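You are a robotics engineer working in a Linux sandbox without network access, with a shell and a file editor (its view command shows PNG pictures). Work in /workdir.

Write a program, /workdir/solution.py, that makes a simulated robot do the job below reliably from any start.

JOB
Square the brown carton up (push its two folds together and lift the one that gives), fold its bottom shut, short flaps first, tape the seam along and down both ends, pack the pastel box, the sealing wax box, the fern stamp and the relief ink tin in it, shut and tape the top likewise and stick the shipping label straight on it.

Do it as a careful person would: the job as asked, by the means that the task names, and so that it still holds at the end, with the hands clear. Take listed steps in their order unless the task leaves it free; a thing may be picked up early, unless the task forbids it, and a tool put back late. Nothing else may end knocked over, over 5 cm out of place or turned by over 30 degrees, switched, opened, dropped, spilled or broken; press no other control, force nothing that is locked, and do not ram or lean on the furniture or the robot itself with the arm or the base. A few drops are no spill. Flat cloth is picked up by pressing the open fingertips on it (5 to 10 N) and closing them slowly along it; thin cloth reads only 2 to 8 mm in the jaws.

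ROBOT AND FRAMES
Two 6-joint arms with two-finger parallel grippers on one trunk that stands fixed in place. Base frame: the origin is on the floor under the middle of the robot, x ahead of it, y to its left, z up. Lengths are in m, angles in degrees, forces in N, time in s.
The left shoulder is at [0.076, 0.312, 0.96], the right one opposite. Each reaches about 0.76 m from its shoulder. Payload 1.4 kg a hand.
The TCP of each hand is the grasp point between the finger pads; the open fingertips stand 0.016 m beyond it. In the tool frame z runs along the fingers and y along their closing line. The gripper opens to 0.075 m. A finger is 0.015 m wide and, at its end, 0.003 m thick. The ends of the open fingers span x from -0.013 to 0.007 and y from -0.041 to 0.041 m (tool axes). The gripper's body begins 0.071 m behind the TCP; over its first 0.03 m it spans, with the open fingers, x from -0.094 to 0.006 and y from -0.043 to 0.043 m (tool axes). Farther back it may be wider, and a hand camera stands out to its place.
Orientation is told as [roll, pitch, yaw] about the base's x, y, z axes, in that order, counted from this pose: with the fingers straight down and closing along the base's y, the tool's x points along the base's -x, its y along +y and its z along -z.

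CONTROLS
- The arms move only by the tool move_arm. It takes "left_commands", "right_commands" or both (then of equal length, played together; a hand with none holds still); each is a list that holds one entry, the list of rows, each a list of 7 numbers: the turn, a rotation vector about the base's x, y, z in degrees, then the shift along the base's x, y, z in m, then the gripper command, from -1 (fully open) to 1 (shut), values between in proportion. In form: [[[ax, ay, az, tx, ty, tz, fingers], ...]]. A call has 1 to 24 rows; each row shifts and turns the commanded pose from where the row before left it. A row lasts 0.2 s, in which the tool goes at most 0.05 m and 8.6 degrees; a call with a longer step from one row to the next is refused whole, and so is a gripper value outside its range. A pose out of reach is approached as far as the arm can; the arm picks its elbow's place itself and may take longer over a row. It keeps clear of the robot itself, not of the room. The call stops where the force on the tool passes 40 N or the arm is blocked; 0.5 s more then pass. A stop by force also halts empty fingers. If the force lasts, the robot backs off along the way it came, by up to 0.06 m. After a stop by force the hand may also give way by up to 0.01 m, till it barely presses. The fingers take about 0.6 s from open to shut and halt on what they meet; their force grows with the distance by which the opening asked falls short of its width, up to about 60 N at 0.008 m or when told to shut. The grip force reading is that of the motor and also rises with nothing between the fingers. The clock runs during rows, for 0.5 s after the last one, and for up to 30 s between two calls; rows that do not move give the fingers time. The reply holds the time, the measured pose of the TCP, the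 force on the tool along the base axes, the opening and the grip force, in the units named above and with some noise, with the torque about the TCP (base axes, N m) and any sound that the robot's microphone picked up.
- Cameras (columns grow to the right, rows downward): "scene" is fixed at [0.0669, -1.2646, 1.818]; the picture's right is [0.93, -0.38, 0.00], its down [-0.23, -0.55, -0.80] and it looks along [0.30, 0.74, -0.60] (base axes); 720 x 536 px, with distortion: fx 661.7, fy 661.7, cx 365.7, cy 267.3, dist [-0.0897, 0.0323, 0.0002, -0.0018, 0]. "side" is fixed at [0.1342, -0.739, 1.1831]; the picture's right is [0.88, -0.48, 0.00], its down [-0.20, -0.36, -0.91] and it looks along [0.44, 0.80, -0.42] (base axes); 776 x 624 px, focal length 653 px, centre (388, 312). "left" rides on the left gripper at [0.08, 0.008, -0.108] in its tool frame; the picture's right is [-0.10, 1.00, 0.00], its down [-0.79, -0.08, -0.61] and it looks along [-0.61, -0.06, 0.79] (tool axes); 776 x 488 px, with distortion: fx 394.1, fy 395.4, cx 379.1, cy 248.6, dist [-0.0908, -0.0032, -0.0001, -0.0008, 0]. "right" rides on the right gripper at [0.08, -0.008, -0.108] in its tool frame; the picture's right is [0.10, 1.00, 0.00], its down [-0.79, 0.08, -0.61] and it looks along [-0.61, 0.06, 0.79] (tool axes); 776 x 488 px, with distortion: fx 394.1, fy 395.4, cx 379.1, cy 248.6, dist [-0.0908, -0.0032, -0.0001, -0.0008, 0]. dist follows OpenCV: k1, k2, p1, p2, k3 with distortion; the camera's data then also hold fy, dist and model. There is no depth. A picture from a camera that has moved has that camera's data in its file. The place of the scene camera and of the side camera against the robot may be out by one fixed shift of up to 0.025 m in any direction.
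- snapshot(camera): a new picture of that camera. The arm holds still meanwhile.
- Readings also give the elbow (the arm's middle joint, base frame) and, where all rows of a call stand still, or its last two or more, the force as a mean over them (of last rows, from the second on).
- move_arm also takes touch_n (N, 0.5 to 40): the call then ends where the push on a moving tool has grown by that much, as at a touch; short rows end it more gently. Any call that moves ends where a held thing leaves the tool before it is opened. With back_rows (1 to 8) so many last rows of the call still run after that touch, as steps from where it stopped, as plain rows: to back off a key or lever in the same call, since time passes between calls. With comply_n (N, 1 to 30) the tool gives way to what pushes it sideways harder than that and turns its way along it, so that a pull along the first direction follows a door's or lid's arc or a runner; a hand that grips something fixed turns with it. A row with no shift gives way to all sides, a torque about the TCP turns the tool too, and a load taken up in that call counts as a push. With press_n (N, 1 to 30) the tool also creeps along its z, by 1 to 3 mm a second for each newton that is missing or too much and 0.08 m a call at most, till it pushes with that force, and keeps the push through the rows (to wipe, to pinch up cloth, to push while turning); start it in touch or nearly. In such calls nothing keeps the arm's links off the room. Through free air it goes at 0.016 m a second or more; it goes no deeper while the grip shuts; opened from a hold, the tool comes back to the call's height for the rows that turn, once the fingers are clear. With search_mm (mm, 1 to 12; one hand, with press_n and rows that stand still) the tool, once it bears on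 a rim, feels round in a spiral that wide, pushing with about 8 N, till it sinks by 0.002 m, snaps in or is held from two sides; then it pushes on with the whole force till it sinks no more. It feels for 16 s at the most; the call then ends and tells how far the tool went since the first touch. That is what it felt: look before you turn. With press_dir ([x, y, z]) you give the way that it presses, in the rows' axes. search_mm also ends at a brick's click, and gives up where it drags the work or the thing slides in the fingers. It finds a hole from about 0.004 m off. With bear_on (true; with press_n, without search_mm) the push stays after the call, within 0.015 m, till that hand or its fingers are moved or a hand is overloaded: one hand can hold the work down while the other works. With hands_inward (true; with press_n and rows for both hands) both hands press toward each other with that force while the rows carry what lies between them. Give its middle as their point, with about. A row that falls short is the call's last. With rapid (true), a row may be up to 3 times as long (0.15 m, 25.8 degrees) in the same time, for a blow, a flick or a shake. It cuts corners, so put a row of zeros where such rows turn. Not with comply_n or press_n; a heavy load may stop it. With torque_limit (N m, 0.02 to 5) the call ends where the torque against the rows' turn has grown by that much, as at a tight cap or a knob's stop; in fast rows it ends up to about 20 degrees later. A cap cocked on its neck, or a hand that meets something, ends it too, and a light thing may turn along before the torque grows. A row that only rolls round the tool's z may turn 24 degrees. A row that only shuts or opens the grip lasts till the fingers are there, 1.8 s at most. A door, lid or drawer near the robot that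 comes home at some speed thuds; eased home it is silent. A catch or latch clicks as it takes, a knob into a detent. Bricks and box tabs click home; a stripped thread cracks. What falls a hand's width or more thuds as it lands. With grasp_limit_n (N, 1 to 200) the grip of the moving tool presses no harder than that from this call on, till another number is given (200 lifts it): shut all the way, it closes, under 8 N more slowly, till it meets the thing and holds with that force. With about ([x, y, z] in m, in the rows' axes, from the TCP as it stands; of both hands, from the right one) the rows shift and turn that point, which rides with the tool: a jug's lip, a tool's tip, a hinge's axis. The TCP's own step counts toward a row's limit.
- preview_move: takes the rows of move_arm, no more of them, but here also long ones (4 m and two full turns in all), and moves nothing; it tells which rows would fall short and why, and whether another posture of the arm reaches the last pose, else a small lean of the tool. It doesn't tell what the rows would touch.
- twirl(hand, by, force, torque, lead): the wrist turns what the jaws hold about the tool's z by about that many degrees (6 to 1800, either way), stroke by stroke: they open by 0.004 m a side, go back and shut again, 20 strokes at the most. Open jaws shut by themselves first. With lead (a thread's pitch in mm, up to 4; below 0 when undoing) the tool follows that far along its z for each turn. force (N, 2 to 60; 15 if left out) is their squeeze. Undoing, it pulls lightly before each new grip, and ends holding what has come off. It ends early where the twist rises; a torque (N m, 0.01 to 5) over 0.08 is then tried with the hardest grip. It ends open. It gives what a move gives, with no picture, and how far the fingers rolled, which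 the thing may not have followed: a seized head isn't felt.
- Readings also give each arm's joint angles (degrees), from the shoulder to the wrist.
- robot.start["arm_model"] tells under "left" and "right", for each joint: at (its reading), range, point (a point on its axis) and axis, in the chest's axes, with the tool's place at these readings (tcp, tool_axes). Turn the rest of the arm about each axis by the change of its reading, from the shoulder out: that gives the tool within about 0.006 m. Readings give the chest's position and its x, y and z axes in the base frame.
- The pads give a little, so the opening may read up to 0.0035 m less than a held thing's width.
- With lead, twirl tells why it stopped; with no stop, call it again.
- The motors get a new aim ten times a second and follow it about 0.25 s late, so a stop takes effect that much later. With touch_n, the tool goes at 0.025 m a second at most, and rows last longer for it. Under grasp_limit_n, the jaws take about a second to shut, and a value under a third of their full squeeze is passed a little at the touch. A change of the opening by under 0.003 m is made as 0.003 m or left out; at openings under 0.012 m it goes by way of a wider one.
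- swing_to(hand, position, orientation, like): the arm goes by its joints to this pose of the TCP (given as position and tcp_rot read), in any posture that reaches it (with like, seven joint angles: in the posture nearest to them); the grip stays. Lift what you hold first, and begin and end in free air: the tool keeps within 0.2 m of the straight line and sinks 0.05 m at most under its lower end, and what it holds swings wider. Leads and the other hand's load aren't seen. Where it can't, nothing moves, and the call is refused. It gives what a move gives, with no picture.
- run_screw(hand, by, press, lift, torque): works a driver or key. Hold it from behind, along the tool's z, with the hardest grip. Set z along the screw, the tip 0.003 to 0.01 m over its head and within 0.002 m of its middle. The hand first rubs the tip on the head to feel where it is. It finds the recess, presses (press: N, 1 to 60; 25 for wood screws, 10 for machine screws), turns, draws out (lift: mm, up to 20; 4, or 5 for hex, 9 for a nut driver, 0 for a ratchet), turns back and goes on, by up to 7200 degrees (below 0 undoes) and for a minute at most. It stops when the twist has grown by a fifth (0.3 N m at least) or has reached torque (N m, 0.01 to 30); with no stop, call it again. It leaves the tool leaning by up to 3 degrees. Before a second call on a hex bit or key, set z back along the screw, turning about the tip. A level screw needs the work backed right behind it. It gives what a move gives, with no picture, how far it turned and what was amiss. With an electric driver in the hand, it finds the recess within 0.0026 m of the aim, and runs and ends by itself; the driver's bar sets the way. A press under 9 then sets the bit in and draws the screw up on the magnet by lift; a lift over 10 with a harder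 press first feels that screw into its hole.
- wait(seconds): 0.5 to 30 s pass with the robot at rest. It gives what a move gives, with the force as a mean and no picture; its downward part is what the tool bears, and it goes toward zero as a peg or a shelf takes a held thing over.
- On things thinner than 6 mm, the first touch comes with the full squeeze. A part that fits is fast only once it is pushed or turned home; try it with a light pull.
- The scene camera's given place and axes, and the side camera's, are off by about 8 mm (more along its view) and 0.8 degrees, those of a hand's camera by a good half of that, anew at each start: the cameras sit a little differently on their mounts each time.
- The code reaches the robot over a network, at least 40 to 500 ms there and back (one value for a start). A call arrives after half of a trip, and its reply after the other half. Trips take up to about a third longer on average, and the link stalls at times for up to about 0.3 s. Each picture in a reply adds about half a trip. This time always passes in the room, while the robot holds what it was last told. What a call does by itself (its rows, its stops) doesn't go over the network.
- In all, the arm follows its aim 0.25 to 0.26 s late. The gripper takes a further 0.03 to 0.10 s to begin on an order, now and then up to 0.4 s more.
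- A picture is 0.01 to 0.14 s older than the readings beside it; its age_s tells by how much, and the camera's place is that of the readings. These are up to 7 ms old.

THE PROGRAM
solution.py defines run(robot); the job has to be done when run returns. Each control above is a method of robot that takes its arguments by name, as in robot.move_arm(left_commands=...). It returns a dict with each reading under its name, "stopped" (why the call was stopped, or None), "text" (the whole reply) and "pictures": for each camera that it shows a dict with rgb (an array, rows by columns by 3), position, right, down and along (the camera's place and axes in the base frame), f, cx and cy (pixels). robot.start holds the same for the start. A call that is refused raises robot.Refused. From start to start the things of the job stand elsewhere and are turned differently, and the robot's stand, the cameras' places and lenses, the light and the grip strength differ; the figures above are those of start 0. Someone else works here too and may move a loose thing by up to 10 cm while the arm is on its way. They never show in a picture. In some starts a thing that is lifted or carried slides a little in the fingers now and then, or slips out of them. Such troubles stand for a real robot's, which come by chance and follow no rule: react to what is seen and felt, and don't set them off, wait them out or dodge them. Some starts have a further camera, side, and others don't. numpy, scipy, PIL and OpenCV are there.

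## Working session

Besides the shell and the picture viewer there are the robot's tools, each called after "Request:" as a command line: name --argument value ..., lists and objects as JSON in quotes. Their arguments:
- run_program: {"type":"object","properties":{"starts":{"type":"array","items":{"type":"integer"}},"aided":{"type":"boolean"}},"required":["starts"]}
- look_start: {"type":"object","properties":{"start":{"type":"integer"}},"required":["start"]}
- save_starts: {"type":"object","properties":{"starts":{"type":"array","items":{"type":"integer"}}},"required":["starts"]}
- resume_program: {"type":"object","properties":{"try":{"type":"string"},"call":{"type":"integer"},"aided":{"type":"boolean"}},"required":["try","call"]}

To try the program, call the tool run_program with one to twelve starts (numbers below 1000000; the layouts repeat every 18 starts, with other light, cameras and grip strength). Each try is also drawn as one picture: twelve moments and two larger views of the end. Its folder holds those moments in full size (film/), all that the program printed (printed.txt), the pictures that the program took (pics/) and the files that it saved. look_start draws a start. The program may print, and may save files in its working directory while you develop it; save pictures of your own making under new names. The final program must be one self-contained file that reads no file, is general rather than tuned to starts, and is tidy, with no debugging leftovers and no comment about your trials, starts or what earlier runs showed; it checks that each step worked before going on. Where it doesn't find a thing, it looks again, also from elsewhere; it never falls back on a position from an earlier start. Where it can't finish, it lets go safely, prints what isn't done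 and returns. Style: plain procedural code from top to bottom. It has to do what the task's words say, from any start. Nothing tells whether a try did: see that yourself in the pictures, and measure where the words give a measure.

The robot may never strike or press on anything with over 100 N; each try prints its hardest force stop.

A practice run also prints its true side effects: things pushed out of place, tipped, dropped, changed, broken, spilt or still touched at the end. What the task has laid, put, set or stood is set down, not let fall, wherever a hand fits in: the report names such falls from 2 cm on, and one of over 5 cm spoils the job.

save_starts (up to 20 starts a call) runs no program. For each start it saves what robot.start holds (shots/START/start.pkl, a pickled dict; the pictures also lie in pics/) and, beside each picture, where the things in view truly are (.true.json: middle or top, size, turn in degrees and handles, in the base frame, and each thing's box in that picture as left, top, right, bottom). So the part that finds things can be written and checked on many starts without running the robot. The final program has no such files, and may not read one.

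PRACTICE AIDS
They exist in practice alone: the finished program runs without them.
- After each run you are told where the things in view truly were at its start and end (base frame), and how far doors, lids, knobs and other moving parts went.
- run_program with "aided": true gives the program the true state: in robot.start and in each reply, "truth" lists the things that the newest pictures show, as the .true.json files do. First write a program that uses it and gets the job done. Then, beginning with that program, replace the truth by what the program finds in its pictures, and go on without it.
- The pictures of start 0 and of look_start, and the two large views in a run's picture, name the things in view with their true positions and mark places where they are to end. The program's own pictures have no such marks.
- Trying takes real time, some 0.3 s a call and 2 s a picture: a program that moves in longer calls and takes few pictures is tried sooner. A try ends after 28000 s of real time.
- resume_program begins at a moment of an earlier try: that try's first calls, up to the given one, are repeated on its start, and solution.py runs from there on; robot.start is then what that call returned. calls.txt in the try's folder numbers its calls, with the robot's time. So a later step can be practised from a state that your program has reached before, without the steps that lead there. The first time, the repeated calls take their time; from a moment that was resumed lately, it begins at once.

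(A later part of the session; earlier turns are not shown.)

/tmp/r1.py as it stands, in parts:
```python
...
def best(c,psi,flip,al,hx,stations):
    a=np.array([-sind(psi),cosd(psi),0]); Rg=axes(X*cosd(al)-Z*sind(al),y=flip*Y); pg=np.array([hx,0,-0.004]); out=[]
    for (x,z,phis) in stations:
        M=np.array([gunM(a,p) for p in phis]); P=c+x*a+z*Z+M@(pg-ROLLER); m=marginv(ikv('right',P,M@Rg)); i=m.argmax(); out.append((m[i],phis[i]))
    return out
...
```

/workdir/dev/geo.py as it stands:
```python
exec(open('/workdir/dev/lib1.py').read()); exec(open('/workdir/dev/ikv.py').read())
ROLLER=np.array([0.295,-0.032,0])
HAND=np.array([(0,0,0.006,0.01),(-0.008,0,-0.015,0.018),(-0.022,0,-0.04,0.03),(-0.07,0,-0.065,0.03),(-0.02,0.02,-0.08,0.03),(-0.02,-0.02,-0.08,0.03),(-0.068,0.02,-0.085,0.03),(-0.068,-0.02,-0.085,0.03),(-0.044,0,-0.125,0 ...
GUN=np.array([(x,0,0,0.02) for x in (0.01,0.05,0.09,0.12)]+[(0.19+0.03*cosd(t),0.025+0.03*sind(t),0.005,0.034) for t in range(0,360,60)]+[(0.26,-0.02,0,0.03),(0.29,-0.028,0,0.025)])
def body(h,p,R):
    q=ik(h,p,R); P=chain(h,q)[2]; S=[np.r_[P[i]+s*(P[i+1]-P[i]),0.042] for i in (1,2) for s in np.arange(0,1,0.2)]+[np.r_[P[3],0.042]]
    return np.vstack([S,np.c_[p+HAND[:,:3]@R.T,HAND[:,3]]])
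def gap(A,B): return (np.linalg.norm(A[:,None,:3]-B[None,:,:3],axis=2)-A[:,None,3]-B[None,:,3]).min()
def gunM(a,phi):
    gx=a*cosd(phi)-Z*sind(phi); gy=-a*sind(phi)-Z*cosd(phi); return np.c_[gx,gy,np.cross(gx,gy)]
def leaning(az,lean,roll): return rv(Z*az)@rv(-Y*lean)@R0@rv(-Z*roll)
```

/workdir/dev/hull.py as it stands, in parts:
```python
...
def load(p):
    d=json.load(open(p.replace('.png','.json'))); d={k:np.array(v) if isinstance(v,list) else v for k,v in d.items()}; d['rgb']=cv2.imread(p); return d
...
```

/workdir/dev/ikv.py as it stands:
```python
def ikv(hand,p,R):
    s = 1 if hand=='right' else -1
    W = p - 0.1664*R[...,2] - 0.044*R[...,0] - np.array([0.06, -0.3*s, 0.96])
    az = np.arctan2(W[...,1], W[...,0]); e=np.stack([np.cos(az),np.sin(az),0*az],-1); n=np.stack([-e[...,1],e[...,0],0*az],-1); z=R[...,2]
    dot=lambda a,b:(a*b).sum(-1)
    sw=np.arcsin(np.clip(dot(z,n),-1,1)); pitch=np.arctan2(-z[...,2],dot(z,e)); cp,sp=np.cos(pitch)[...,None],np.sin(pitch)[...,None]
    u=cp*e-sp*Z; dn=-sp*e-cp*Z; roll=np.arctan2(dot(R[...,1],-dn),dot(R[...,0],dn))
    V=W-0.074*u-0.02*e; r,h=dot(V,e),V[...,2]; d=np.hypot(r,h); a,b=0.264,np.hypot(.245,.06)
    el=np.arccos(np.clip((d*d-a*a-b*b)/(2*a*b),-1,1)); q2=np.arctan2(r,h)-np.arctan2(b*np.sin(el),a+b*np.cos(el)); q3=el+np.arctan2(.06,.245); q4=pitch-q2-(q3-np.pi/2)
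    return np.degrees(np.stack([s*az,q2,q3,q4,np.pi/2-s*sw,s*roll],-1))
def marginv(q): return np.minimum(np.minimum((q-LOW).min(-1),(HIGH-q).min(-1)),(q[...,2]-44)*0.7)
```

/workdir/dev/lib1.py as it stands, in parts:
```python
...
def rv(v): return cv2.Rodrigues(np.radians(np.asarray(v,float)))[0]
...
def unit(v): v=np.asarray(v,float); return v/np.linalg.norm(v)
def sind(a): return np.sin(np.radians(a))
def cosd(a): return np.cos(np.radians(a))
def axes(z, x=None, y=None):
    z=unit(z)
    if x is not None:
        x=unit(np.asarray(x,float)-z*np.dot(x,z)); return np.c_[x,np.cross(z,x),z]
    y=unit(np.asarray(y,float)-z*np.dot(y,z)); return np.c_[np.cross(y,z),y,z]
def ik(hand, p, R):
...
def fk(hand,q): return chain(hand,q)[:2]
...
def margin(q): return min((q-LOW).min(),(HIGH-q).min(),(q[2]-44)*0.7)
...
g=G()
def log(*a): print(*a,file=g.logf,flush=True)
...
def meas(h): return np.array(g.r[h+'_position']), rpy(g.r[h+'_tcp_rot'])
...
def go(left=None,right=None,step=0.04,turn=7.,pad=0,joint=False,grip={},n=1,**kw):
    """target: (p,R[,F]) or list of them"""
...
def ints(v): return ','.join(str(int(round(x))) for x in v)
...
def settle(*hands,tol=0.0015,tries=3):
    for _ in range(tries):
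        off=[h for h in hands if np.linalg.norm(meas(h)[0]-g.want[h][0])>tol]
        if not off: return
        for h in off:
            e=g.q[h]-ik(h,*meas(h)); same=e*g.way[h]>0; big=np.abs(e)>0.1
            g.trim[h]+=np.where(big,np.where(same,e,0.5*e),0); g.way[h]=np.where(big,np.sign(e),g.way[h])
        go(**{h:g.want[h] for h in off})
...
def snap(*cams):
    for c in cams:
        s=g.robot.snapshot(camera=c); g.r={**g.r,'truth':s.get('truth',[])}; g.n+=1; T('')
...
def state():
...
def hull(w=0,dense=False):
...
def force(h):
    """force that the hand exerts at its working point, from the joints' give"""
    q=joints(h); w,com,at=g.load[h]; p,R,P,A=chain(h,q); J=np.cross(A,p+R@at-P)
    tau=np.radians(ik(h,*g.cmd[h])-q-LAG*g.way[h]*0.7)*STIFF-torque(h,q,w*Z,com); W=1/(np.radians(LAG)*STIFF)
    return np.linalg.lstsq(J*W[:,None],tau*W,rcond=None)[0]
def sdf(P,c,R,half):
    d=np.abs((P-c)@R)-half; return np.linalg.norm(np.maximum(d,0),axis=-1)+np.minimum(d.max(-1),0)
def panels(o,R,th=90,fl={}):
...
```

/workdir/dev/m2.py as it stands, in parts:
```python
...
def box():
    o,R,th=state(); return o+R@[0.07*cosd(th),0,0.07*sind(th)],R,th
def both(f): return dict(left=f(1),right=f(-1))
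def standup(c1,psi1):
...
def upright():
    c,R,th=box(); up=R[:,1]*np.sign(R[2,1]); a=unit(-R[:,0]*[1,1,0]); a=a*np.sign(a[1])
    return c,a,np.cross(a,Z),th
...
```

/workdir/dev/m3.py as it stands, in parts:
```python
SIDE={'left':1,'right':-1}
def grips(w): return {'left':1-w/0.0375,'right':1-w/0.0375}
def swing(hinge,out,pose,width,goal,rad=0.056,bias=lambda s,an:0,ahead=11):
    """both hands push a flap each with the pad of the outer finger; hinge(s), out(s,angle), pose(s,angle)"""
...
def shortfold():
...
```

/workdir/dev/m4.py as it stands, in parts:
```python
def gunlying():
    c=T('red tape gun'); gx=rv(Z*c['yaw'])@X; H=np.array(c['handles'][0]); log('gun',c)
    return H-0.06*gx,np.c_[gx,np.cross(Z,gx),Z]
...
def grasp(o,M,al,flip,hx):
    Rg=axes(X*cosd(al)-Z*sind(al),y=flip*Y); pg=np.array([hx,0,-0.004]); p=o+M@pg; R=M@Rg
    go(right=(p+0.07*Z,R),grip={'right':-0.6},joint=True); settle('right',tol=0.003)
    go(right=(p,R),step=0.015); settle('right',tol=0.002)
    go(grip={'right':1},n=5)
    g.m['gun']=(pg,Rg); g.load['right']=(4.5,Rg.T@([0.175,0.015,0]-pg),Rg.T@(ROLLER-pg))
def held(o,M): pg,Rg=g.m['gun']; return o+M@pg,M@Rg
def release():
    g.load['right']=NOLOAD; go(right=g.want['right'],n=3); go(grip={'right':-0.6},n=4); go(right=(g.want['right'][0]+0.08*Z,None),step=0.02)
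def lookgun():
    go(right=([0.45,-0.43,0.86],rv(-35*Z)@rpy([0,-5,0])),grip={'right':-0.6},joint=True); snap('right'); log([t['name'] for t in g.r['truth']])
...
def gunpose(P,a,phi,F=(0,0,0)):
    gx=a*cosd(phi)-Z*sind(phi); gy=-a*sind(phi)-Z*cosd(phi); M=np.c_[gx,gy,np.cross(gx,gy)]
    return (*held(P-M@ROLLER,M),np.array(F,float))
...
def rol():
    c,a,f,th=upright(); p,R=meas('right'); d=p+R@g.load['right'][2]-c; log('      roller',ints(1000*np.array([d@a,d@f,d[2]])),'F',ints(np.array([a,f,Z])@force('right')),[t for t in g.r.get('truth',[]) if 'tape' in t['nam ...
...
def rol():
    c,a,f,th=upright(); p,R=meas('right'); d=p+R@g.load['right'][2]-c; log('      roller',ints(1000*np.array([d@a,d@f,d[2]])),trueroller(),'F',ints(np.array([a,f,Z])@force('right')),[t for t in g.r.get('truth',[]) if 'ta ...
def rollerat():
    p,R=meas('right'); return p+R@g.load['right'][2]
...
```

```bash
cd /workdir
cat > dev/m5.py <<'E'
def azimuth(v): return np.degrees(np.arctan2(v[1],v[0]))
def press(c,a,x,y,az,lean,F=0*Z,up=0):
    R=leaning(az,lean,0); return c+(0.0525+up)*Z+x*a+y*np.cross(a,Z)-R@[0.007,0,0.016],R,np.array(F,float)
def longfold():
    c,a,f,th=upright(); lean=52; off=0.014
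    def pose(s,an): return rv(-s*a*np.interp(an,(0,50,90),(8,20,12) if s>0 else (-28,-5,0)))@axes(-Z*cosd(lean)-s*a*sind(lean),x=s*a-Z*5)
    swing(lambda s:c+0.0507*Z-s*0.0718*f+s*off*a,lambda s,an:-s*f,pose,lambda an:np.interp(an,(10,40,60),(0.045,0.032,0.02)),86,0.054,lambda s,an:s*a*0.2*cosd(an))
    c,a,f,th=upright(); k=azimuth(f); L=lambda x,F=0,up=0:press(c,a,x,0,k-60,52,-F*Z,up); R=lambda x,F=0,up=0:press(c,a,x,0,k+90,52,-F*Z,up)
    go(left=L(off,6),right=R(-off,6),n=4,grip=grips(0.044)); angles()
    go(left=[L(off,0,0.015),L(0.04,0,0.015),L(0.04,8)],right=[R(-off,10)]*3,n=2); angles()
    go(right=[R(-off,0,0.01),R(-0.1,0,0.1)],n=2); angles()
def pivot(goal):
    c,a,f,th=upright(); k=azimuth(f); P=c+0.04*a; az0=azimuth(g.want['left'][1][:,2]); arm=-0.125*a-0.0735*f-0.015*Z
    def R(d,F=0,gap=0,up=0):
        T=rv(Z*d); M=leaning(k+30+0.3*d,62,0); return P+T@(arm-gap*f)+up*Z-M@[0,0,0.016],M,F*T@f
    def L(d,F): return press(P,a,0,0,az0+0.4*d,52,-8*Z-F*rv(Z*d)@f)
    go(right=[R(0,0,0.04,0.12),R(0,0,0.025)],grip={'right':1},joint=True); go(right=R(0,2),step=0.008); angles()
    F=3
    for i in range(12):
        p,M=meas('right'); d=azimuth(p+M@[0,0,0.016]-P)-azimuth(arm); d=(d+180)%360-180; log('      turned',round(d))
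        if d>goal-k-3: break
        e=min(d+12,goal-k); F=np.clip(force('right')@rv(Z*d)@f,3,7)
        go(right=[R((d+e)/2,F),R(e,F)],left=[L((d+e)/2,0.4*F),L(e,0.4*F)],step=0.006); angles()
    go(right=R(d,0,0.02),left=L(d,0),n=3); go(right=R(d,0,0.04,0.15)); angles()
def takegun():
    lookgun()
    o,M=gunlying(); grasp(o,M,55,1,0.08)
    M1=rv(Z*56); o1=o+M@HUB-M1@HUB-0.07*X-0.05*Y
    go(right=[held(o+0.02*Z,M),held(o1+0.02*Z,M1),held(o1,M1)],step=0.015,turn=5); release(); lookgun()
    o,M=gunlying(); grasp(o,M,78,-1,0.10); g.m['park']=(o,M)
    go(right=held(o+0.12*Z,M),step=0.02)
def togun():
    c,a,f,th=upright()
    go(right=gunpose(c-0.17*a+0.05*Z-0.06*f,a,60),joint=True,step=0.03,turn=6); rol()
    roll(c-0.14*a,a,65,step=0.015); roll(c-0.13*a,a,65)
def tape():
    c,a,f,th=upright(); hold0=g.want['left']; k=azimuth(f)
    def on(x,z,phi,n=0*Z,N=0,**kw): roll(c+x*a+z*Z,a,phi,n,N,**kw)
    on(-0.115,0,65,a,2.5,step=0.004,left=(*hold0[:2],-9*Z-1*a))
    on(-0.115,0,65,a,5,n_=3,left=(*hold0[:2],-10*Z-2*a))
    on(-0.115,0.02,65,a,5); on(-0.115,0.038,65,a,5)
    on(-0.119,0.042,65,a,0,n_=3,left=hold0)
    c,a,f,th=upright()
    on(-0.122,0.058,65); on(-0.114,0.07,68); on(-0.088,0.07,70)
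    on(-0.086,0.061,70,-Z,2); on(-0.082,0.060,70,-Z,5)
    on(-0.06,0.06,70,-Z,6); on(-0.03,0.06,70,-Z,6)
    az=azimuth(hold0[1][:,2])
    go(left=[press(c,a,0.04,0,az,52,up=0.005),press(c,a,0.05,0.01,az,52,up=0.025),press(c,a,0.02,0.07,-90,62,up=0.025)],grip={'left':1}); angles()
    L=lambda F,up=0:press(c,a,0,0.053,-90,62,F,up)
    go(left=L(0*Z,0.012)); settle('left',tol=0.003); go(left=L(-9*Z),n=4); angles()
    for x,phi in ((0,75),(0.03,82),(0.06,90),(0.085,98)): on(x,0.06,phi,-Z,6)
    on(0.088,0.062,100,-Z,0,n_=3)
    on(0.095,0.072,115); on(0.112,0.072,130); snap('scene'); on(0.124,0.06,140); on(0.126,0.04,145); on(0.124,0.03,145); snap('side')
    on(0.117,0.028,145,-a,2.5,left=L(-10*Z+a)); on(0.116,0.025,145,-a,5,n_=3,left=L(-11*Z+2*a))
    on(0.116,0.004,145,-a,5)
    on(0.121,0.002,145,-a,0,n_=3,left=L(-9*Z))
    on(0.127,0.002,135); on(0.128,0.002,125); on(0.128,0.002,115); snap('side')
    on(0.15,0.0,115); on(0.15,0.09,115,step=0.015)
def roll(P,a,phi,n=0*Z,N=0,step=0.006,n_=1,**kw):
    b=g.m.setdefault('bias',np.zeros(3)); go(right=gunpose(P+b,a,phi,N*n),step=step,n=n_,turn=5,**kw)
    e=P-rollerat(); e-=n*(e@n); g.m['bias']=b+0.6*e; rol()
def angles():
    o,R,th=state(); a=unit(R[:,0]*[1,1,0]); a*=np.sign(a[1])
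    log('     ',f'th={th:.0f}' if abs(th-90)>1.5 else '',' '.join(f'{k}={a:.0f}' for k,a in sorted(g.fl.items()) if min(abs(a),abs(a-90))>2.5),'c',ints(1000*(o+R@[0.07*cosd(th),0,0.07*sind(th)])),f'psi={azimuth(a)-90:.0f}',f'up={100*R[2,1]:.0f}' if abs(R[2,1])<0.998 else '')
E
cat > dev/e28.py <<'E'
def main():
    standup(np.array([0.465,-0.13,0]),10)
    shortfold(); longfold(); pivot(50); snap('side')
E
cat > dev/b <<'E'
#!/bin/bash
cd /workdir; cat dev/lib1.py dev/m2.py dev/m3.py dev/m4.py dev/m5.py $(ls dev/m6.py 2>/dev/null) dev/$1.py > solution.py; shift; [ -n "$1" ] && python3 dev/mock.py "$@"; true
E
chmod +x dev/b; dev/b e28 017_start0 27; tail -3 /tmp/mock_start0/log.txt; dev/lg runs/035_start0 | cut -c1-130 | head -30
```

```text
   WARN ('left', array([ 35.,  69.,  13., 102., 133., 107.]))
FAIL reach
 calls 11
      th=83  c 546,-74,793 psi=-22 up=0
   WARN ('left', array([ 35.,  69.,  13., 102., 133., 107.]))
FAIL reach
runs/035_start0
resumed /workdir/runs/033_start0/hist.pkl 130.6 130.6
t132.4 L e-1,1,-3/0 F-1,1,2 R e-1,-1,-3/0 F-1,0,2 th=87 lb=86 rb=84 c 478,-29,841 u -16,-99,0
t134.3 L e-1,1,-1/0 F0,0,1 R e0,-1,0/0 F0,0,0 th=87 lb=86 rb=84 c 478,-30,841 u -16,-99,0
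t136.5 L e1,0,0/0 F0,0,0 R e-1,-1,-4/0 F0,0,1
t137.7 R e0,1,-1/0 F-1,0,1
t139.7 L e-1,0,-1/0 F0,-1,-1 R e0,2,1/0 F0,0,0 th=87 lb=86 rb=84 c 478,-29,841 u -16,-99,0
t141.5 L e0,0,-1/0 F3,-1,0 R e-6,2,-5/2 F-2,1,0 th=88 bb=8 fb=5 lb=86 rb=84 c 475,-30,842 u -19,-98,0 est 5,8 3,2
t143.2 L e-5,1,-1/2 F4,-2,-2 R e4,-3,-3/1 F-4,0,1 th=88 bb=12 fb=9 lb=86 rb=84 c 475,-32,842 u -22,-98,0 est 10,14 5,4
t144.6 L e-5,1,-1/2 F6,-3,-3 R e4,-4,-4/1 F-5,1,0 th=88 bb=17 fb=11 lb=86 rb=84 c 477,-33,842 u -23,-97,0 est 15,22 7,5
t146.0 L e-4,0,0/1 F8,-3,-4 R e7,-5,-3/2 F-6,1,-1 th=89 bb=20 bt=2 fb=17 lb=86 rb=84 c 478,-34,841 u -24,-97,0 est 22,25 9,6
t147.5 L e1,-1,1/1 F8,-3,-6 R e6,-5,-2/2 F-7,2,-2 th=90 bb=24 bt=2 fb=30 lb=86 rb=84 c 479,-34,841 u -26,-97,0 est 34,31 10,7
t148.8 L e1,-1,2/1 F7,-3,-7 R e-2,-4,-5/1 F-6,3,-4 th=90 bb=39 fb=42 lb=86 rb=86 c 480,-34,841 u -28,-96,0 est 44,47 10,7
t150.5 L e0,0,-5/1 F5,-1,-9 R e3,-3,-2/1 F-3,1,-5 th=90 bb=60 bt=2 fb=68 lb=88 rb=88 c 481,-34,841 u -29,-96,0 est 67,65 10,6
t152.2 L e-2,2,-1/1 F1,-1,-9 R e2,-2,0/0 F-1,1,-5 th=90 bb=78 fb=90 lb=90 rb=90 c 479,-34,841 u -29,-96,0 est 85,82 9,5
t154.0 L e-14,-3,4/4 F3,-2,-10 R e11,-7,-1/3 F-2,0,-5 th=90 bb=79 bt=8 fb=90 ft=-2 lb=90 rb=90 c 487,-36,841 u -29,-96,0
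t157.3 L e4,3,2/1 F0,-1,-8 R e0,-3,-6/1 F-1,0,-8 th=90 bb=90 bt=3 fb=90 ft=3 lb=90 rb=90 c 481,-34,841 u -29,-96,0
t159.5 R e0,-1,-2/0 F-1,-1,1 th=90 bb=90 bt=3 fb=90 ft=3 lb=90 rb=90 c 481,-34,841 u -29,-96,0
```

```bash
cd /workdir && cat > /tmp/r3.py <<'E'
exec(open('/workdir/dev/geo.py').read())
def pose(s,c,psi,beta,p,cam):
    a=np.array([-sind(psi),cosd(psi),0]); f=np.cross(a,Z); r=f*cosd(p)-Z*sind(p)
    z=-s*a*cosd(beta)+r*sind(beta); R=axes(z,x=cam*(-s*a*sind(beta)-r*cosd(beta)))
    return c+s*0.1085*a-0.016*z,R
for cam in (1,-1):
 for cx,cy,cz in ((0.5,-0.1,0.85),(0.45,-0.1,0.85),(0.45,-0.17,0.85),(0.38,-0.15,0.85),(0.5,-0.25,0.85),(0.5,-0.1,0.79)):
  for beta in (30,45):
   for psi in (0,):
    print(cam,cx,cy,cz,beta,psi,[[round(margin(ik(h,*pose(s,np.array([cx,cy,cz]),psi,beta,p,cam)))) for p in (-30,-15,0,15,45,60,75,90)] for h,s in (('left',1),('right',-1))])
print(ik('left',*pose(1,np.array([0.45,-0.1,0.85]),0,45,0,1)),ik('right',*pose(-1,np.array([0.45,-0.1,0.85]),0,45,0,1)),ik('right',*pose(-1,np.array([0.45,-0.1,0.85]),0,45,75,1)))
E
python3 /tmp/r3.py
```

```text
1 0.5 -0.1 0.85 30 0 [[-21, -10, 2, 17, 12, 7, 4, 1], [-46, -26, 1, 16, 21, 24, 27, 19]]
1 0.5 -0.1 0.85 45 0 [[-31, -20, -5, 13, 12, 9, 6, 5], [-48, -31, -9, 19, 36, 39, 34, 23]]
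1 0.45 -0.1 0.85 30 0 [[-31, -20, -7, 7, 10, 5, 1, -2], [-60, -39, -9, 14, 20, 24, 27, 28]]
1 0.45 -0.1 0.85 45 0 [[-41, -30, -15, 4, 10, 6, 4, 3], [-60, -44, -20, 11, 35, 38, 41, 35]]
1 0.45 -0.17 0.85 30 0 [[-22, -13, -2, 11, 4, -3, -9, -15], [-79, -63, -4, 6, 19, 25, 23, 10]]
1 0.45 -0.17 0.85 45 0 [[-32, -22, -7, 10, 5, -1, -5, -8], [-67, -48, -14, 20, 30, 36, 38, 22]]
1 0.38 -0.15 0.85 30 0 [[-37, -28, -17, -4, 3, -5, -11, -17], [-100, -90, -19, 6, 19, 25, 31, 22]]
1 0.38 -0.15 0.85 45 0 [[-48, -37, -23, -4, 2, -4, -8, -11], [-87, -69, -32, 17, 29, 36, 42, 32]]
1 0.5 -0.25 0.85 30 0 [[-3, 6, 16, 19, 1, -7, -15, -22], [-68, -72, -118, 6, 11, 4, -11, -28]]
1 0.5 -0.25 0.85 45 0 [[-12, -3, 11, 19, 2, -5, -10, -14], [-58, -41, 3, 14, 28, 24, 13, -6]]
1 0.5 -0.1 0.79 30 0 [[-24, -14, -3, 10, 12, 7, 4, 1], [-47, -29, -4, 16, 21, 24, 27, 18]]
1 0.5 -0.1 0.79 45 0 [[-33, -24, -11, 5, 12, 9, 6, 5], [-49, -35, -15, 11, 36, 39, 35, 24]]
-1 0.5 -0.1 0.85 30 0 [[-31, -22, -9, 8, 48, 43, 38, 29], [-56, -41, -16, 16, 16, 15, 15, 17]]
-1 0.5 -0.1 0.85 45 0 [[-36, -26, -10, 10, 51, 46, 35, 20], [-57, -45, -24, 5, 27, 27, 27, 23]]
-1 0.45 -0.1 0.85 30 0 [[-40, -32, -19, -1, 39, 46, 40, 34], [-70, -54, -29, 8, 14, 13, 14, 15]]
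-1 0.45 -0.1 0.85 45 0 [[-45, -35, -19, 3, 41, 53, 45, 33], [-69, -58, -39, -6, 27, 27, 27, 27]]
-1 0.45 -0.17 0.85 30 0 [[-30, -21, -10, 6, 42, 52, 45, 36], [-91, -76, -23, -11, -18, -13, -8, -2]]
-1 0.45 -0.17 0.85 45 0 [[-33, -24, -8, 12, 53, 47, 38, 26], [-76, -62, -35, 8, 9, 9, 10, 13]]
-1 0.38 -0.15 0.85 30 0 [[-44, -37, -24, -8, 31, 38, 47, 41], [-113, -104, -44, -25, -22, -15, -9, -3]]
-1 0.38 -0.15 0.85 45 0 [[-47, -38, -22, 1, 36, 46, 52, 43], [-94, -84, -61, -13, 9, 10, 12, 14]]
-1 0.5 -0.25 0.85 30 0 [[-9, -2, 9, 23, 40, 33, 25, 13], [-93, -99, -154, -56, -40, -30, -22, -23]]
-1 0.5 -0.25 0.85 45 0 [[-12, -3, 11, 29, 36, 27, 14, -11], [-70, -54, -15, 5, -8, -6, -3, -1]]
-1 0.5 -0.1 0.79 30 0 [[-32, -25, -15, -1, 37, 43, 38, 31], [-56, -44, -23, 5, 16, 15, 15, 17]]
-1 0.5 -0.1 0.79 45 0 [[-36, -29, -17, 1, 47, 48, 38, 24], [-56, -47, -31, -7, 27, 27, 27, 27]]
[  24.22    57.407  135.466 -102.873   69.22    90.   ] [ -13.213   57.541  140.011 -107.552   31.787   90.   ] [-10.652  34.6   108.228  33.056  43.218  74.886]
```

```bash
cd /workdir && cat > dev/m6.py <<'E'
def pinch(Q,psi,F=0,gap=0,up=0,lean=55):
    a=rv(Z*psi)@Y
    def one(s):
        R=leaning(psi-s*np.interp(-s*psi,(0,50),(50,32)),np.interp(-s*psi,(0,50),(lean,65)),0)
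        return Q+s*(0.1085+gap)*a+up*Z-R@[0.003,-s*0.003,0.016],R,-s*F*a
    return both(one)
def path(steps,**kw): go(left=[s['left'] for s in steps],right=[s['right'] for s in steps],**kw); angles()
def take(Q,psi):
    path([pinch(Q,psi,0,0.03,0.14)],grip=grips(0),joint=True); path([pinch(Q,psi,0,0.015)]); settle('left','right',tol=0.003)
    path([pinch(Q,psi,1),pinch(Q,psi,6)],step=0.005,n=3)
def leave(Q,psi):
    path([pinch(Q,psi,0),pinch(Q,psi,0,0.02)],n=4); path([pinch(Q,psi,0,0.03,0.14)])
def standup(c1,psi1):
    c,R,th=box(); u=unit(R[:,0]*[1,1,0]); psi=azimuth(u)+90; f=np.cross(Z,u); Q=c-0.035*f
    take(Q,psi); c1=np.array([*c1[:2],0.72+0.156])
    for k in (0.25,0.5,0.75,1,1.2): path([pinch(Q+k*(c1[2]-Q[2])*Z,psi,6,lean=55-15*k)],step=0.008)
    path([pinch(c1+0.016*Z,psi1,6,lean=37)],step=0.012,turn=3)
    path([pinch(c1-0.002*Z,psi1,6,lean=37)],step=0.005)
    path([pinch(c1,psi1,0,lean=37),pinch(c1,psi1,0,0.02,lean=37)],n=4); path([pinch(c1,psi1,0,0.04,0.1)])
E
cat > dev/e28.py <<'E'
def main():
    standup(np.array([0.465,-0.13,0]),10); snap('side')
E
dev/b e28 017_start0 27
```

```text
 calls 13
```

Request:
resume_program --try "017_start0" --call 27 --aided true

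```text
start 0: the program ran to its end; ended at 83 s after 14 calls; force stops 0; side effects: none; picture: runs/043_start0/film.png
truly, at the start (base frame, m): brown carton middle [0.54, -0.063, 0.722], turned -111.0 degrees; pastel box middle [0.405, 0.252, 0.731], turned -26.0 degrees; brown carton inside top [0.498, -0.047, 0.793], turned -111.0 degrees; sealing wax box middle [0.414, 0.148, 0.73], turned -4.0 degrees; fern stamp middle [0.572, 0.229, 0.732], turned -149.0 degrees; relief ink tin middle [0.535, 0.124, 0.737], turned 62.0 degrees; shipping label middle [0.703, 0.185, 0.795], turned -78.0 degrees; brown carton back bottom flap middle [0.409, -0.163, 0.731], turned to 0.0 degrees (shut 90.0, open 0.0); brown carton front bottom flap middle [0.459, -0.032, 0.722], turned to 0.0 degrees (shut 90.0, open 0.0); brown carton right bottom flap middle [0.4, -0.197, 0.724], turned to -0.0 degrees (shut 90.0, open 0.0); brown carton left bottom flap middle [0.476, -0.001, 0.728], turned to 0.0 degrees (shut 90.0, open 0.0); brown carton back wall middle [0.489, -0.194, 0.731], turned to 178.0 degrees (shut 90.0, open 0.0); brown carton right wall middle [0.477, -0.227, 0.724], turned to 2.0 degrees (shut 90.0, open 0.0); brown carton left wall middle [0.553, -0.031, 0.728], turned to 2.0 degrees (shut 90.0, open 0.0); brown carton back top flap middle [0.57, -0.225, 0.731], turned to 0.0 degrees (shut 90.0, open 0.0); brown carton right top flap middle [0.554, -0.256, 0.724], turned to -0.0 degrees (shut 90.0, open 0.0)
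truly, at the end (base frame, m): brown carton middle [0.613, -0.074, 0.722], turned -136.0 degrees; pastel box middle [0.405, 0.252, 0.731], turned -26.0 degrees; brown carton inside top [0.582, -0.042, 0.793], turned -136.0 degrees; sealing wax box middle [0.414, 0.148, 0.73], turned -4.0 degrees; fern stamp middle [0.572, 0.229, 0.732], turned -149.0 degrees; relief ink tin middle [0.535, 0.124, 0.737], turned 62.0 degrees; shipping label middle [0.703, 0.185, 0.795], turned -78.0 degrees; brown carton back bottom flap middle [0.537, -0.028, 0.864], turned to -1.2 degrees (shut 90.0, open 0.0); brown carton right bottom flap middle [0.472, -0.096, 0.792], turned to 1.4 degrees (shut 90.0, open 0.0); brown carton right top flap middle [0.585, -0.215, 0.792], turned to -0.0 degrees (shut 90.0, open 0.0); brown carton back wall middle [0.597, -0.09, 0.864], turned to 99.3 degrees (shut 90.0, open 0.0); brown carton right wall middle [0.528, -0.156, 0.793], turned to 80.7 degrees (shut 90.0, open 0.0); brown carton back top flap middle [0.657, -0.152, 0.864], turned to 0.0 degrees (shut 90.0, open 0.0); brown carton left bottom flap middle [0.625, 0.051, 0.793], turned to 0.2 degrees (shut 90.0, open 0.0); brown carton front bottom flap middle [0.553, -0.012, 0.722], turned to 0.1 degrees (shut 90.0, open 0.0); red tape gun middle [0.587, -0.409, 0.749], turned 7.0 degrees
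truly, parts that move: brown carton back bottom flap turns from 90 (shut) to 0 (open) degrees: 0 at the start, -1.2 to 0 on the way, -1.2 at the end; brown carton front bottom flap turns from 90 (shut) to 0 (open) degrees: 0 at the start, -1.5 to 0.2 on the way, 0.1 at the end; brown carton right bottom flap turns from 90 (shut) to 0 (open) degrees: -0 at the start, -0.1 to 6.1 on the way, 1.4 at the end; brown carton left bottom flap turns from 90 (shut) to 0 (open) degrees: 0 at the start, 0 to 0.2 on the way, 0.2 at the end; brown carton back wall turns from 90 (shut) to 0 (open) degrees: 178 at the start, 45 to 178 on the way, 99.3 at the end; brown carton right wall turns from 90 (shut) to 0 (open) degrees: 2 at the start, 2 to 135 on the way, 80.7 at the end; brown carton left wall turns from 90 (shut) to 0 (open) degrees: 2 at the start, 2 to 135 on the way, 80.7 at the end; brown carton back top flap turns from 90 (shut) to 0 (open) degrees: 0 at the start, 0 to 0 on the way, 0 at the end
```

```bash
cd /workdir && dev/lg | cut -c1-150
```

```text
/workdir/runs/043_start0
resumed /workdir/runs/017_start0/hist.pkl 55.4 55.4
t58.8 L e0,3,0/0 F0,-1,-1 R e0,1,1/0 F0,0,0 th=82  c 601,-77,793 psi=-44 up=0
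t60.8 L e-1,1,1/0 F0,0,-1 R e-3,-1,-1/1 F2,1,-2 th=82  c 601,-77,793 psi=-44 up=0
t62.0 R e-2,0,-2/0 F2,1,-2
t64.2 L e-24,-28,2/6 F-1,1,1 R e7,24,14/6 F-1,0,2 th=82  c 601,-77,793 psi=-44 up=0
t66.0 L e-28,-29,0/8 F0,0,0 R e9,26,21/7 F0,0,0 th=82  c 601,-78,793 psi=-45 up=-0
t67.7 L e-27,-29,-1/8 F0,0,0 R e9,28,19/8 F-1,-1,2 th=82  c 603,-79,794 psi=-45 up=-1
t69.3 L e-28,-29,-2/8 F0,0,0 R e11,29,19/8 F-1,-1,1 th=81  c 604,-81,793 psi=-46 up=-1
t70.9 L e-26,-30,0/7 F0,0,0 R e11,30,19/8 F-1,-1,1 th=81  c 605,-82,793 psi=-46 up=-0
t72.5 L e-26,-31,3/8 F0,0,0 R e12,30,16/8 F-1,0,1 th=81  c 605,-82,793 psi=-46 up=-0
t75.7 L e1,-35,19/8 F-1,1,2 R e-15,29,1/7 F0,0,0 th=81  c 605,-82,793 psi=-46 up=-0
t77.6 L e2,-37,22/9 F0,0,0 R e-13,29,2/7 F1,1,-1 th=81  c 605,-82,793 psi=-46 up=-0
t80.2 L e-1,0,-1/0 F0,0,1 R e-1,0,-2/0 F0,0,0 th=81  c 605,-82,793 psi=-46 up=-0
t81.9 L e0,0,1/0 F0,0,0 R e1,-2,0/0 F0,0,0 th=81  c 605,-82,793 psi=-46 up=-0
```

```bash
cd /workdir && python3 - <<'E'
s=open('dev/geo.py').read()
part=s[s.index('HAND='):s.index('def gunM')]
m=open('dev/m6.py').read()
m=m.replace("path([pinch(Q,psi,0,0.03,0.14)],grip=grips(0),joint=True); path([pinch(Q,psi,0,0.015)])","travel(**pinch(Q,psi,0,0.03,0.03),grip=grips(0)); path([pinch(Q,psi,0,0.015)])")
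m=part+'''def obstacles():
    o,R,th=state(); return list(panels(o,R,th,g.fl).values())+[(np.array([0.6,0,0.42]),np.eye(3),np.array([0.45,1,0.36]))]
def shape(h,p,R):
    S=body(h,p,R)
    if g.load[h][0]>2:
        pg,Rg=g.m['gun']; S=np.vstack([S,np.c_[p+(GUN[:,:3]-pg)@Rg@R.T,GUN[:,3]]])
    return S
def travel(grip={},**T):
    B=obstacles(); W={}
    for h,t in T.items():
        other='left' if h=='right' else 'right'; O=shape(other,*g.want[other][:2]) if other not in T else None
        def clear(q):
            S=shape(h,*fk(h,q)); d=min((sdf(S[:,:3],*b)-S[:,3]).min() for b in B)
            return d if O is None else min(d,gap(S,O))
        qa,qb=ik(h,*g.want[h][:2]),ik(h,*t[:2]); ca,cb=clear(qa),clear(qb); best=None
        for da,db in sorted(itertools.product((0,6,12,20,30),repeat=2),key=sum):
            V=[qa,qa-[0,da,0,0,0,0],qb-[0,db,0,0,0,0],qb]; pa,pb=fk(h,qa)[0],t[0]
            Qs=[u+s*(v-u) for u,v in zip(V,V[1:]) for s in np.arange(0,1,1/max(1,np.abs(v-u).max()//5))]
            sc=min(clear(q)-min(0.04,ca-0.004+0.15*np.linalg.norm(fk(h,q)[0]-pa),cb-0.004+0.15*np.linalg.norm(fk(h,q)[0]-pb)) for q in Qs)
            if best is None or sc>best[0]: best=(sc,V,da,db)
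            if sc>=0: break
        log('      travel',h,f'{best[0]*1000:.0f}',best[2:]); W[h]=[fk(h,q) for q in best[1][1:3]]+[t]
    go(**W,joint=True,grip=grip)
'''+m
open('dev/m6.py','w').write(m)
E
dev/b e28 017_start0 27; grep travel /tmp/mock_start0/log.txt
cat > dev/r <<'E'
#!/bin/bash
cd /workdir; dev/lg "${1:-.}" $2 | sed -E 's/TEXT \[.heard: ([a-z, ]+).\]/<\1>/g; s/  +/ /g' | cut -c1-170
E
chmod +x dev/r
```

```text
 calls 13
      travel left 3 (20, 6)
      travel right -1 (0, 0)
```

Request:
resume_program --try "017_start0" --call 27 --aided true

```text
start 0: the program ran to its end; ended at 86 s after 15 calls; force stops 0; side effects: none; picture: runs/044_start0/film.png
truly, at the start (base frame, m): brown carton middle [0.54, -0.063, 0.722], turned -111.0 degrees; pastel box middle [0.405, 0.252, 0.731], turned -26.0 degrees; brown carton inside top [0.498, -0.047, 0.793], turned -111.0 degrees; sealing wax box middle [0.414, 0.148, 0.73], turned -4.0 degrees; fern stamp middle [0.572, 0.229, 0.732], turned -149.0 degrees; relief ink tin middle [0.535, 0.124, 0.737], turned 62.0 degrees; shipping label middle [0.703, 0.185, 0.795], turned -78.0 degrees; brown carton back bottom flap middle [0.409, -0.163, 0.731], turned to 0.0 degrees (shut 90.0, open 0.0); brown carton front bottom flap middle [0.459, -0.032, 0.722], turned to 0.0 degrees (shut 90.0, open 0.0); brown carton right bottom flap middle [0.4, -0.197, 0.724], turned to -0.0 degrees (shut 90.0, open 0.0); brown carton left bottom flap middle [0.476, -0.001, 0.728], turned to 0.0 degrees (shut 90.0, open 0.0); brown carton back wall middle [0.489, -0.194, 0.731], turned to 178.0 degrees (shut 90.0, open 0.0); brown carton right wall middle [0.477, -0.227, 0.724], turned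 to 2.0 degrees (shut 90.0, open 0.0); brown carton left wall middle [0.553, -0.031, 0.728], turned to 2.0 degrees (shut 90.0, open 0.0); brown carton back top flap middle [0.57, -0.225, 0.731], turned to 0.0 degrees (shut 90.0, open 0.0); brown carton right top flap middle [0.554, -0.256, 0.724], turned to -0.0 degrees (shut 90.0, open 0.0)
truly, at the end (base frame, m): brown carton middle [0.456, -0.118, 0.722], turned -85.0 degrees; pastel box middle [0.405, 0.252, 0.731], turned -26.0 degrees; sealing wax box middle [0.414, 0.148, 0.73], turned -4.0 degrees; fern stamp middle [0.572, 0.229, 0.732], turned -149.0 degrees; relief ink tin middle [0.535, 0.124, 0.737], turned 62.0 degrees; shipping label middle [0.703, 0.185, 0.795], turned -78.0 degrees; brown carton left wall middle [0.447, -0.021, 0.793], turned to 82.0 degrees (shut 90.0, open 0.0); brown carton back wall middle [0.457, -0.137, 0.864], turned to 98.0 degrees (shut 90.0, open 0.0); brown carton left bottom flap middle [0.365, -0.029, 0.793], turned to 1.0 degrees (shut 90.0, open 0.0); brown carton right wall middle [0.466, -0.234, 0.793], turned to 82.0 degrees (shut 90.0, open 0.0); brown carton back top flap middle [0.543, -0.13, 0.864], turned to 0.1 degrees (shut 90.0, open 0.0); brown carton left top flap middle [0.529, -0.014, 0.793], turned to 0.0 degrees (shut 90.0, open 0.0); brown carton right top flap middle [0.548, -0.227, 0.793], turned to -0.0 degrees (shut 90.0, open 0.0); brown carton back bottom flap middle [0.371, -0.145, 0.864], turned to -0.6 degrees (shut 90.0, open 0.0); brown carton right bottom flap middle [0.383, -0.24, 0.793], turned to 1.2 degrees (shut 90.0, open 0.0); red tape gun middle [0.587, -0.409, 0.749], turned 7.0 degrees
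truly, parts that move: brown carton back bottom flap turns from 90 (shut) to 0 (open) degrees: 0 at the start, -0.9 to 0 on the way, -0.6 at the end; brown carton front bottom flap turns from 90 (shut) to 0 (open) degrees: 0 at the start, -0.1 to 0 on the way, 0 at the end; brown carton right bottom flap turns from 90 (shut) to 0 (open) degrees: -0 at the start, -0 to 3.8 on the way, 1.2 at the end; brown carton left bottom flap turns from 90 (shut) to 0 (open) degrees: 0 at the start, 0 to 5.1 on the way, 1 at the end; brown carton back wall turns from 90 (shut) to 0 (open) degrees: 178 at the start, 89.9 to 178 on the way, 98 at the end; brown carton right wall turns from 90 (shut) to 0 (open) degrees: 2 at the start, 2 to 90.1 on the way, 82 at the end; brown carton left wall turns from 90 (shut) to 0 (open) degrees: 2 at the start, 2 to 90.1 on the way, 82 at the end; brown carton back top flap turns from 90 (shut) to 0 (open) degrees: 0 at the start, 0 to 0.1 on the way, 0.1 at the end
```

```bash
cd /workdir && dev/r
```

```text
/workdir/runs/044_start0
resumed /workdir/runs/017_start0/hist.pkl 55.4 55.4 travel left 3 (20, 6) travel right -1 (0, 0)
t61.9 L e-2,0,-1/1 F0,0,0 R e0,1,1/0 F0,0,0
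t63.1 L e-2,1,-2/0 F0,0,-1 R e-2,-1,-4/1 F2,1,-2 th=83 c 546,-74,793 psi=-22 up=0
t64.3 L e-3,1,-3/1 F0,0,-1 R e1,2,3/1 F0,0,0
t65.5 L e-1,0,-1/0 F0,0,0 R e0,-1,-1/0 F0,0,0
t67.7 L e0,-3,1/1 F-2,-5,0 R e0,4,0/1 F2,5,-1 th=86 c 549,-70,793 psi=-23 up=-0
t69.3 L e-8,-1,-8/2 F-1,-6,0 R e1,2,2/1 F1,5,1 c 546,-69,808 psi=-20 up=-6
t70.9 L e-9,-1,-10/3 F-1,-6,-1 R e1,1,1/1 F-1,4,2 c 545,-69,826 psi=-19 up=-10
t72.5 L e-9,2,-10/3 F0,-7,-3 R e2,0,2/1 F1,5,1 lb=3 rb=3 c 546,-66,845 psi=-19 up=-14
t74.1 L e-6,4,-8/3 F0,-7,-3 R e0,-2,1/1 F2,5,0 th=88 lb=3 rb=3 c 546,-63,862 psi=-19 up=-20
t75.8 L e-5,6,-8/3 F0,-8,-3 R e1,-5,-2/1 F1,6,2 th=88 lb=3 rb=4 c 547,-61,876 psi=-19 up=-23
t79.0 L e16,7,10/4 F-1,-6,1 R e-13,-9,-13/5 F0,8,1 th=86 lb=5 rb=4 c 498,-117,872 psi=-0 up=-33
t80.8 L e10,8,3/3 F0,-7,0 R e-8,-9,-8/3 F1,9,-3 th=86 lb=5 rb=4 c 497,-120,853 psi=2 up=-34
t83.4 L e-1,0,-2/0 F0,0,0 R e-1,-1,-4/0 F0,0,0 th=82 c 456,-128,793 psi=5 up=0
t85.0 L e-1,1,0/0 F-1,1,1 R e-1,0,1/0 F-1,-1,1 th=82 c 456,-128,793 psi=5 up=0
```

```bash
cd /workdir && python3 - <<'E'
m=open('dev/m6.py').read()
m=m[:m.index('def pinch')]+'''def pinch(s,Q,psi,pitch,beta,rho,F=0,gap=0):
    a=rv(Z*psi)@Y; r=np.cross(a,Z)*cosd(pitch)-Z*sind(pitch); z=-s*a*cosd(beta)+r*sind(beta)
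    R=axes(z,x=-s*a*sind(beta)-r*cosd(beta))@rv(-s*rho*Z); tipat=np.array([0.003+0.004*cosd(rho),0,0.016])
    return Q+s*(0.1085+gap)*a-R@tipat,R,-s*F*a
def carry(stations,F=6):
    """stations: (grip point, yaw, roll away)"""
    B=obstacles(); K={}
    for h,s in SIDE.items():
        def score(p0,beta,rho):
            P=[pinch(s,Q,psi,p0+gam,beta,rho) for Q,psi,gam in stations]; m=min(margin(ik(h,*p[:2])) for p in P)
            if m<0: return m-100
            S=body(h,*P[0][:2])[-len(HAND)+2:]; d=min((sdf(S[:,:3],*b)-S[:,3]).min() for b in B[:-1])
            low=min((lambda S:(S[:,2]-S[:,3]).min())(body(h,*p[:2])) for p in P)-0.755
            return min(m,14)+1000*min(d,0.012)+1000*min(low,0.005)+0.02*m
        K[s]=max(itertools.product(range(-5,60,8),(25,35,45,55,62),(0,30,60,90)),key=lambda k:score(*k)); log('   fit',h,K[s],round(score(*K[s])))
    def at(st,F=0,gap=0,up=0): return both(lambda s:pinch(s,st[0]+up*Z,st[1],K[s][0]+st[2],*K[s][1:],F,gap))
    def path(steps,**kw): go(left=[s['left'] for s in steps],right=[s['right'] for s in steps],**kw); angles()
    travel(**at(stations[0],0,0.025,0.03),grip=grips(0)); path([at(stations[0],0,0.012)]); settle('left','right',tol=0.003)
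    path([at(stations[0],1),at(stations[0],F)],step=0.005,n=3)
    for a,b in zip(stations,stations[1:]):
        k=int(max(abs(b[2]-a[2])/8,abs(b[1]-a[1])/8,1))
        path([at([u+(v-u)*x for u,v in zip(a,b)],F) for x in np.arange(1,k+1)/k],step=0.012,turn=4)
    path([at(b,F,0,-0.008)],n=3); path([at(b),at(b,0,0.012)],n=4); path([at(b,0,0.025,0.02)])
def tumble(c,psi,h0,c1,psi1,h1,q,top):
    """q: grip point (away, up) from the middle; h0,h1: height of the middle before and after"""
    out=[]
    for k,gam,h in ((0,0,h0),(0.1,8,h0+0.022),(0.3,30,top),(0.6,60,top),(0.9,84,h1+0.02),(1,90,h1+0.006),(1,90,h1)):
        p=psi+(psi1-psi)*k; a=rv(Z*p)@Y; m=c+(c1-c)*k; m[2]=0.72+h
        out.append((m+rv(a*gam)@(q[0]*np.cross(a,Z)+q[1]*Z),p,gam))
    carry(out)
def standup(c1,psi1):
    c,R,th=box(); u=unit(R[:,0]*[1,1,0]); psi=azimuth(u)+90
    tumble(c+0.02*cosd(th)*u,psi,0.0735,c1,psi1,0.121,(0,0.02),0.152)
'''
open('dev/m6.py','w').write(m)
E
dev/b e28 017_start0 27; grep travel /tmp/mock_start0/log.txt
```

```text
   fit left (35, 62, 0) -106
   fit right (11, 35, 30) -114
   WARN ('right', array([  -7.,   54.,  139., -100.,   50.,  124.]))
FAIL reach
 calls 1
      travel left 3 (20, 6)
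      travel right 2 (0, 6)
```

```bash
cd /workdir && sed -i 's/@rv(-s\*rho\*Z)/@rv(s*rho*Z)/' dev/m6.py && dev/b e28 017_start0 27; cat > /tmp/r4.py <<'E'
exec(open('/workdir/solution.py').read())
for h,s in SIDE.items():
  for Q,psi in (((0.546,-0.074,0.81),-22),((0.485,-0.13,0.84),10),((0.485,-0.13,0.84),-10)):
    for beta,rho in ((35,30),(55,30),(45,90)):
        print(h,Q,psi,beta,rho,[round(margin(ik(h,*pinch(s,np.array(Q),psi,p,beta,rho)[:2]))) for p in (-10,0,10,20,45,70,80,90,100,110)])
E
python3 /tmp/r4.py
```

```text
   fit left (11, 55, 30) 31
   fit right (11, 55, 0) -115
   WARN ('right', array([   2.,   39.,  150., -101.,   79.,   95.]))
FAIL reach
 calls 1
left (0.546, -0.074, 0.81) -22 35 30 [14, 17, 17, 14, -21, -21, -21, -21, -21, -21]
left (0.546, -0.074, 0.81) -22 55 30 [1, 16, 32, 32, 17, -21, -21, -21, -21, -21]
left (0.546, -0.074, 0.81) -22 45 90 [0, 16, 34, 33, 12, -21, -21, -21, -21, -21]
left (0.485, -0.13, 0.84) 10 35 30 [-16, -7, 3, 14, 31, 20, 16, 13, 10, 7]
left (0.485, -0.13, 0.84) 10 55 30 [-23, -10, 5, 20, 30, 21, 20, 19, 18, 17]
left (0.485, -0.13, 0.84) 10 45 90 [-18, -5, 9, 23, 54, 41, 35, 29, 21, 13]
left (0.485, -0.13, 0.84) -10 35 30 [-2, 10, 22, 35, 36, 22, 15, 5, -14, -21]
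left (0.485, -0.13, 0.84) -10 55 30 [-13, 0, 15, 31, 43, 24, 13, -4, -21, -21]
left (0.485, -0.13, 0.84) -10 45 90 [-11, 3, 18, 34, 40, 18, 5, -21, -21, -21]
right (0.546, -0.074, 0.81) -22 35 30 [-28, -18, -7, 5, 37, 35, 33, 32, 32, 31]
right (0.546, -0.074, 0.81) -22 55 30 [-39, -26, -12, 5, 39, 35, 34, 34, 30, 22]
right (0.546, -0.074, 0.81) -22 45 90 [-36, -23, -7, 9, 42, 48, 41, 34, 26, 16]
right (0.485, -0.13, 0.84) 10 35 30 [-31, 6, 8, 12, 22, 7, -5, -21, -23, -29]
right (0.485, -0.13, 0.84) 10 55 30 [-26, -4, 20, 31, 39, 24, 13, -1, -21, -23]
right (0.485, -0.13, 0.84) 10 45 90 [-30, -3, 20, 23, 31, 17, 4, -21, -21, -25]
right (0.485, -0.13, 0.84) -10 35 30 [-29, -12, 7, 26, 29, 31, 32, 32, 26, 14]
right (0.485, -0.13, 0.84) -10 55 30 [-42, -26, -6, 15, 39, 48, 41, 33, 24, 10]
right (0.485, -0.13, 0.84) -10 45 90 [-41, -22, -1, 21, 43, 43, 36, 28, 18, 6]
```

```bash
cd /workdir && python3 - <<'E'
m=open('dev/m6.py').read()
i=m.index('def pinch'); j=m.index('    def at(st')
m=m[:i]+'''def pinch(s,Q,psi,pitch,beta,rho,yaw,F=0,gap=0):
    a=rv(Z*yaw)@Y; r=np.cross(a,Z)*cosd(pitch)-Z*sind(pitch); z=-s*a*cosd(beta)+r*sind(beta)
    R=axes(z,x=-s*a*sind(beta)-r*cosd(beta))@rv(s*rho*Z); a=rv(Z*psi)@Y; n=-s*a@R
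    return Q+s*(0.1085+gap)*a-R@[0.007*np.clip(n[0]*4,-1,1),0.003*np.clip(n[1]*4,-1,1),0.016],R,-s*F*a
def carry(stations,F=6):
    """stations: (grip point, yaw, roll away)"""
    B=obstacles()[:-1]; K={}; Q0,psi0,_=stations[0]; H=hull(); H=H[H[:,2]<-0.03]
    back=[rv(Z*psi0)@rv(-Y*gam)@rv(-Z*psi) for Q,psi,gam in stations]; mean=(psi0+stations[-1][1])/2
    for h,s in SIDE.items():
        def score(p0,*k):
            P=[pinch(s,Q,psi,p0+gam*0.93,*k) for Q,psi,gam in stations[::3]]; m=min(margin(ik(h,*p[:2])) for p in P)
            if m<0: return m-100
            W=[p[0]+H@p[1].T for p in P]; S=np.vstack([Q0+(w-st[0])@M.T for w,st,M in zip(W,stations[::3],back[::3])])
            d=min(sdf(S,*b).min() for b in B); low=np.vstack(W)[:,2].min()-0.76
            return min(m,14)+1000*min(d,0.012)+1000*min(low,0.005)+0.02*m
        K[s]=max(itertools.product(range(3,60,8),(30,42,54),(0,30,60,90),(0,mean/2,mean)),key=lambda k:score(*k)); log('   fit',h,K[s],round(score(*K[s])))
'''+m[j:].replace('K[s][0]+st[2]','K[s][0]+st[2]*0.93')
open('dev/m6.py','w').write(m)
E
time dev/b e28 017_start0 27
```

```text
   fit left (19, 30, 30, np.float64(-3.06072733011651)) 31
   fit right (19, 42, 0, np.float64(-6.12145466023302)) 30
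 calls 14
real	0m4.294s
user	0m4.392s
sys	0m0.108s
```

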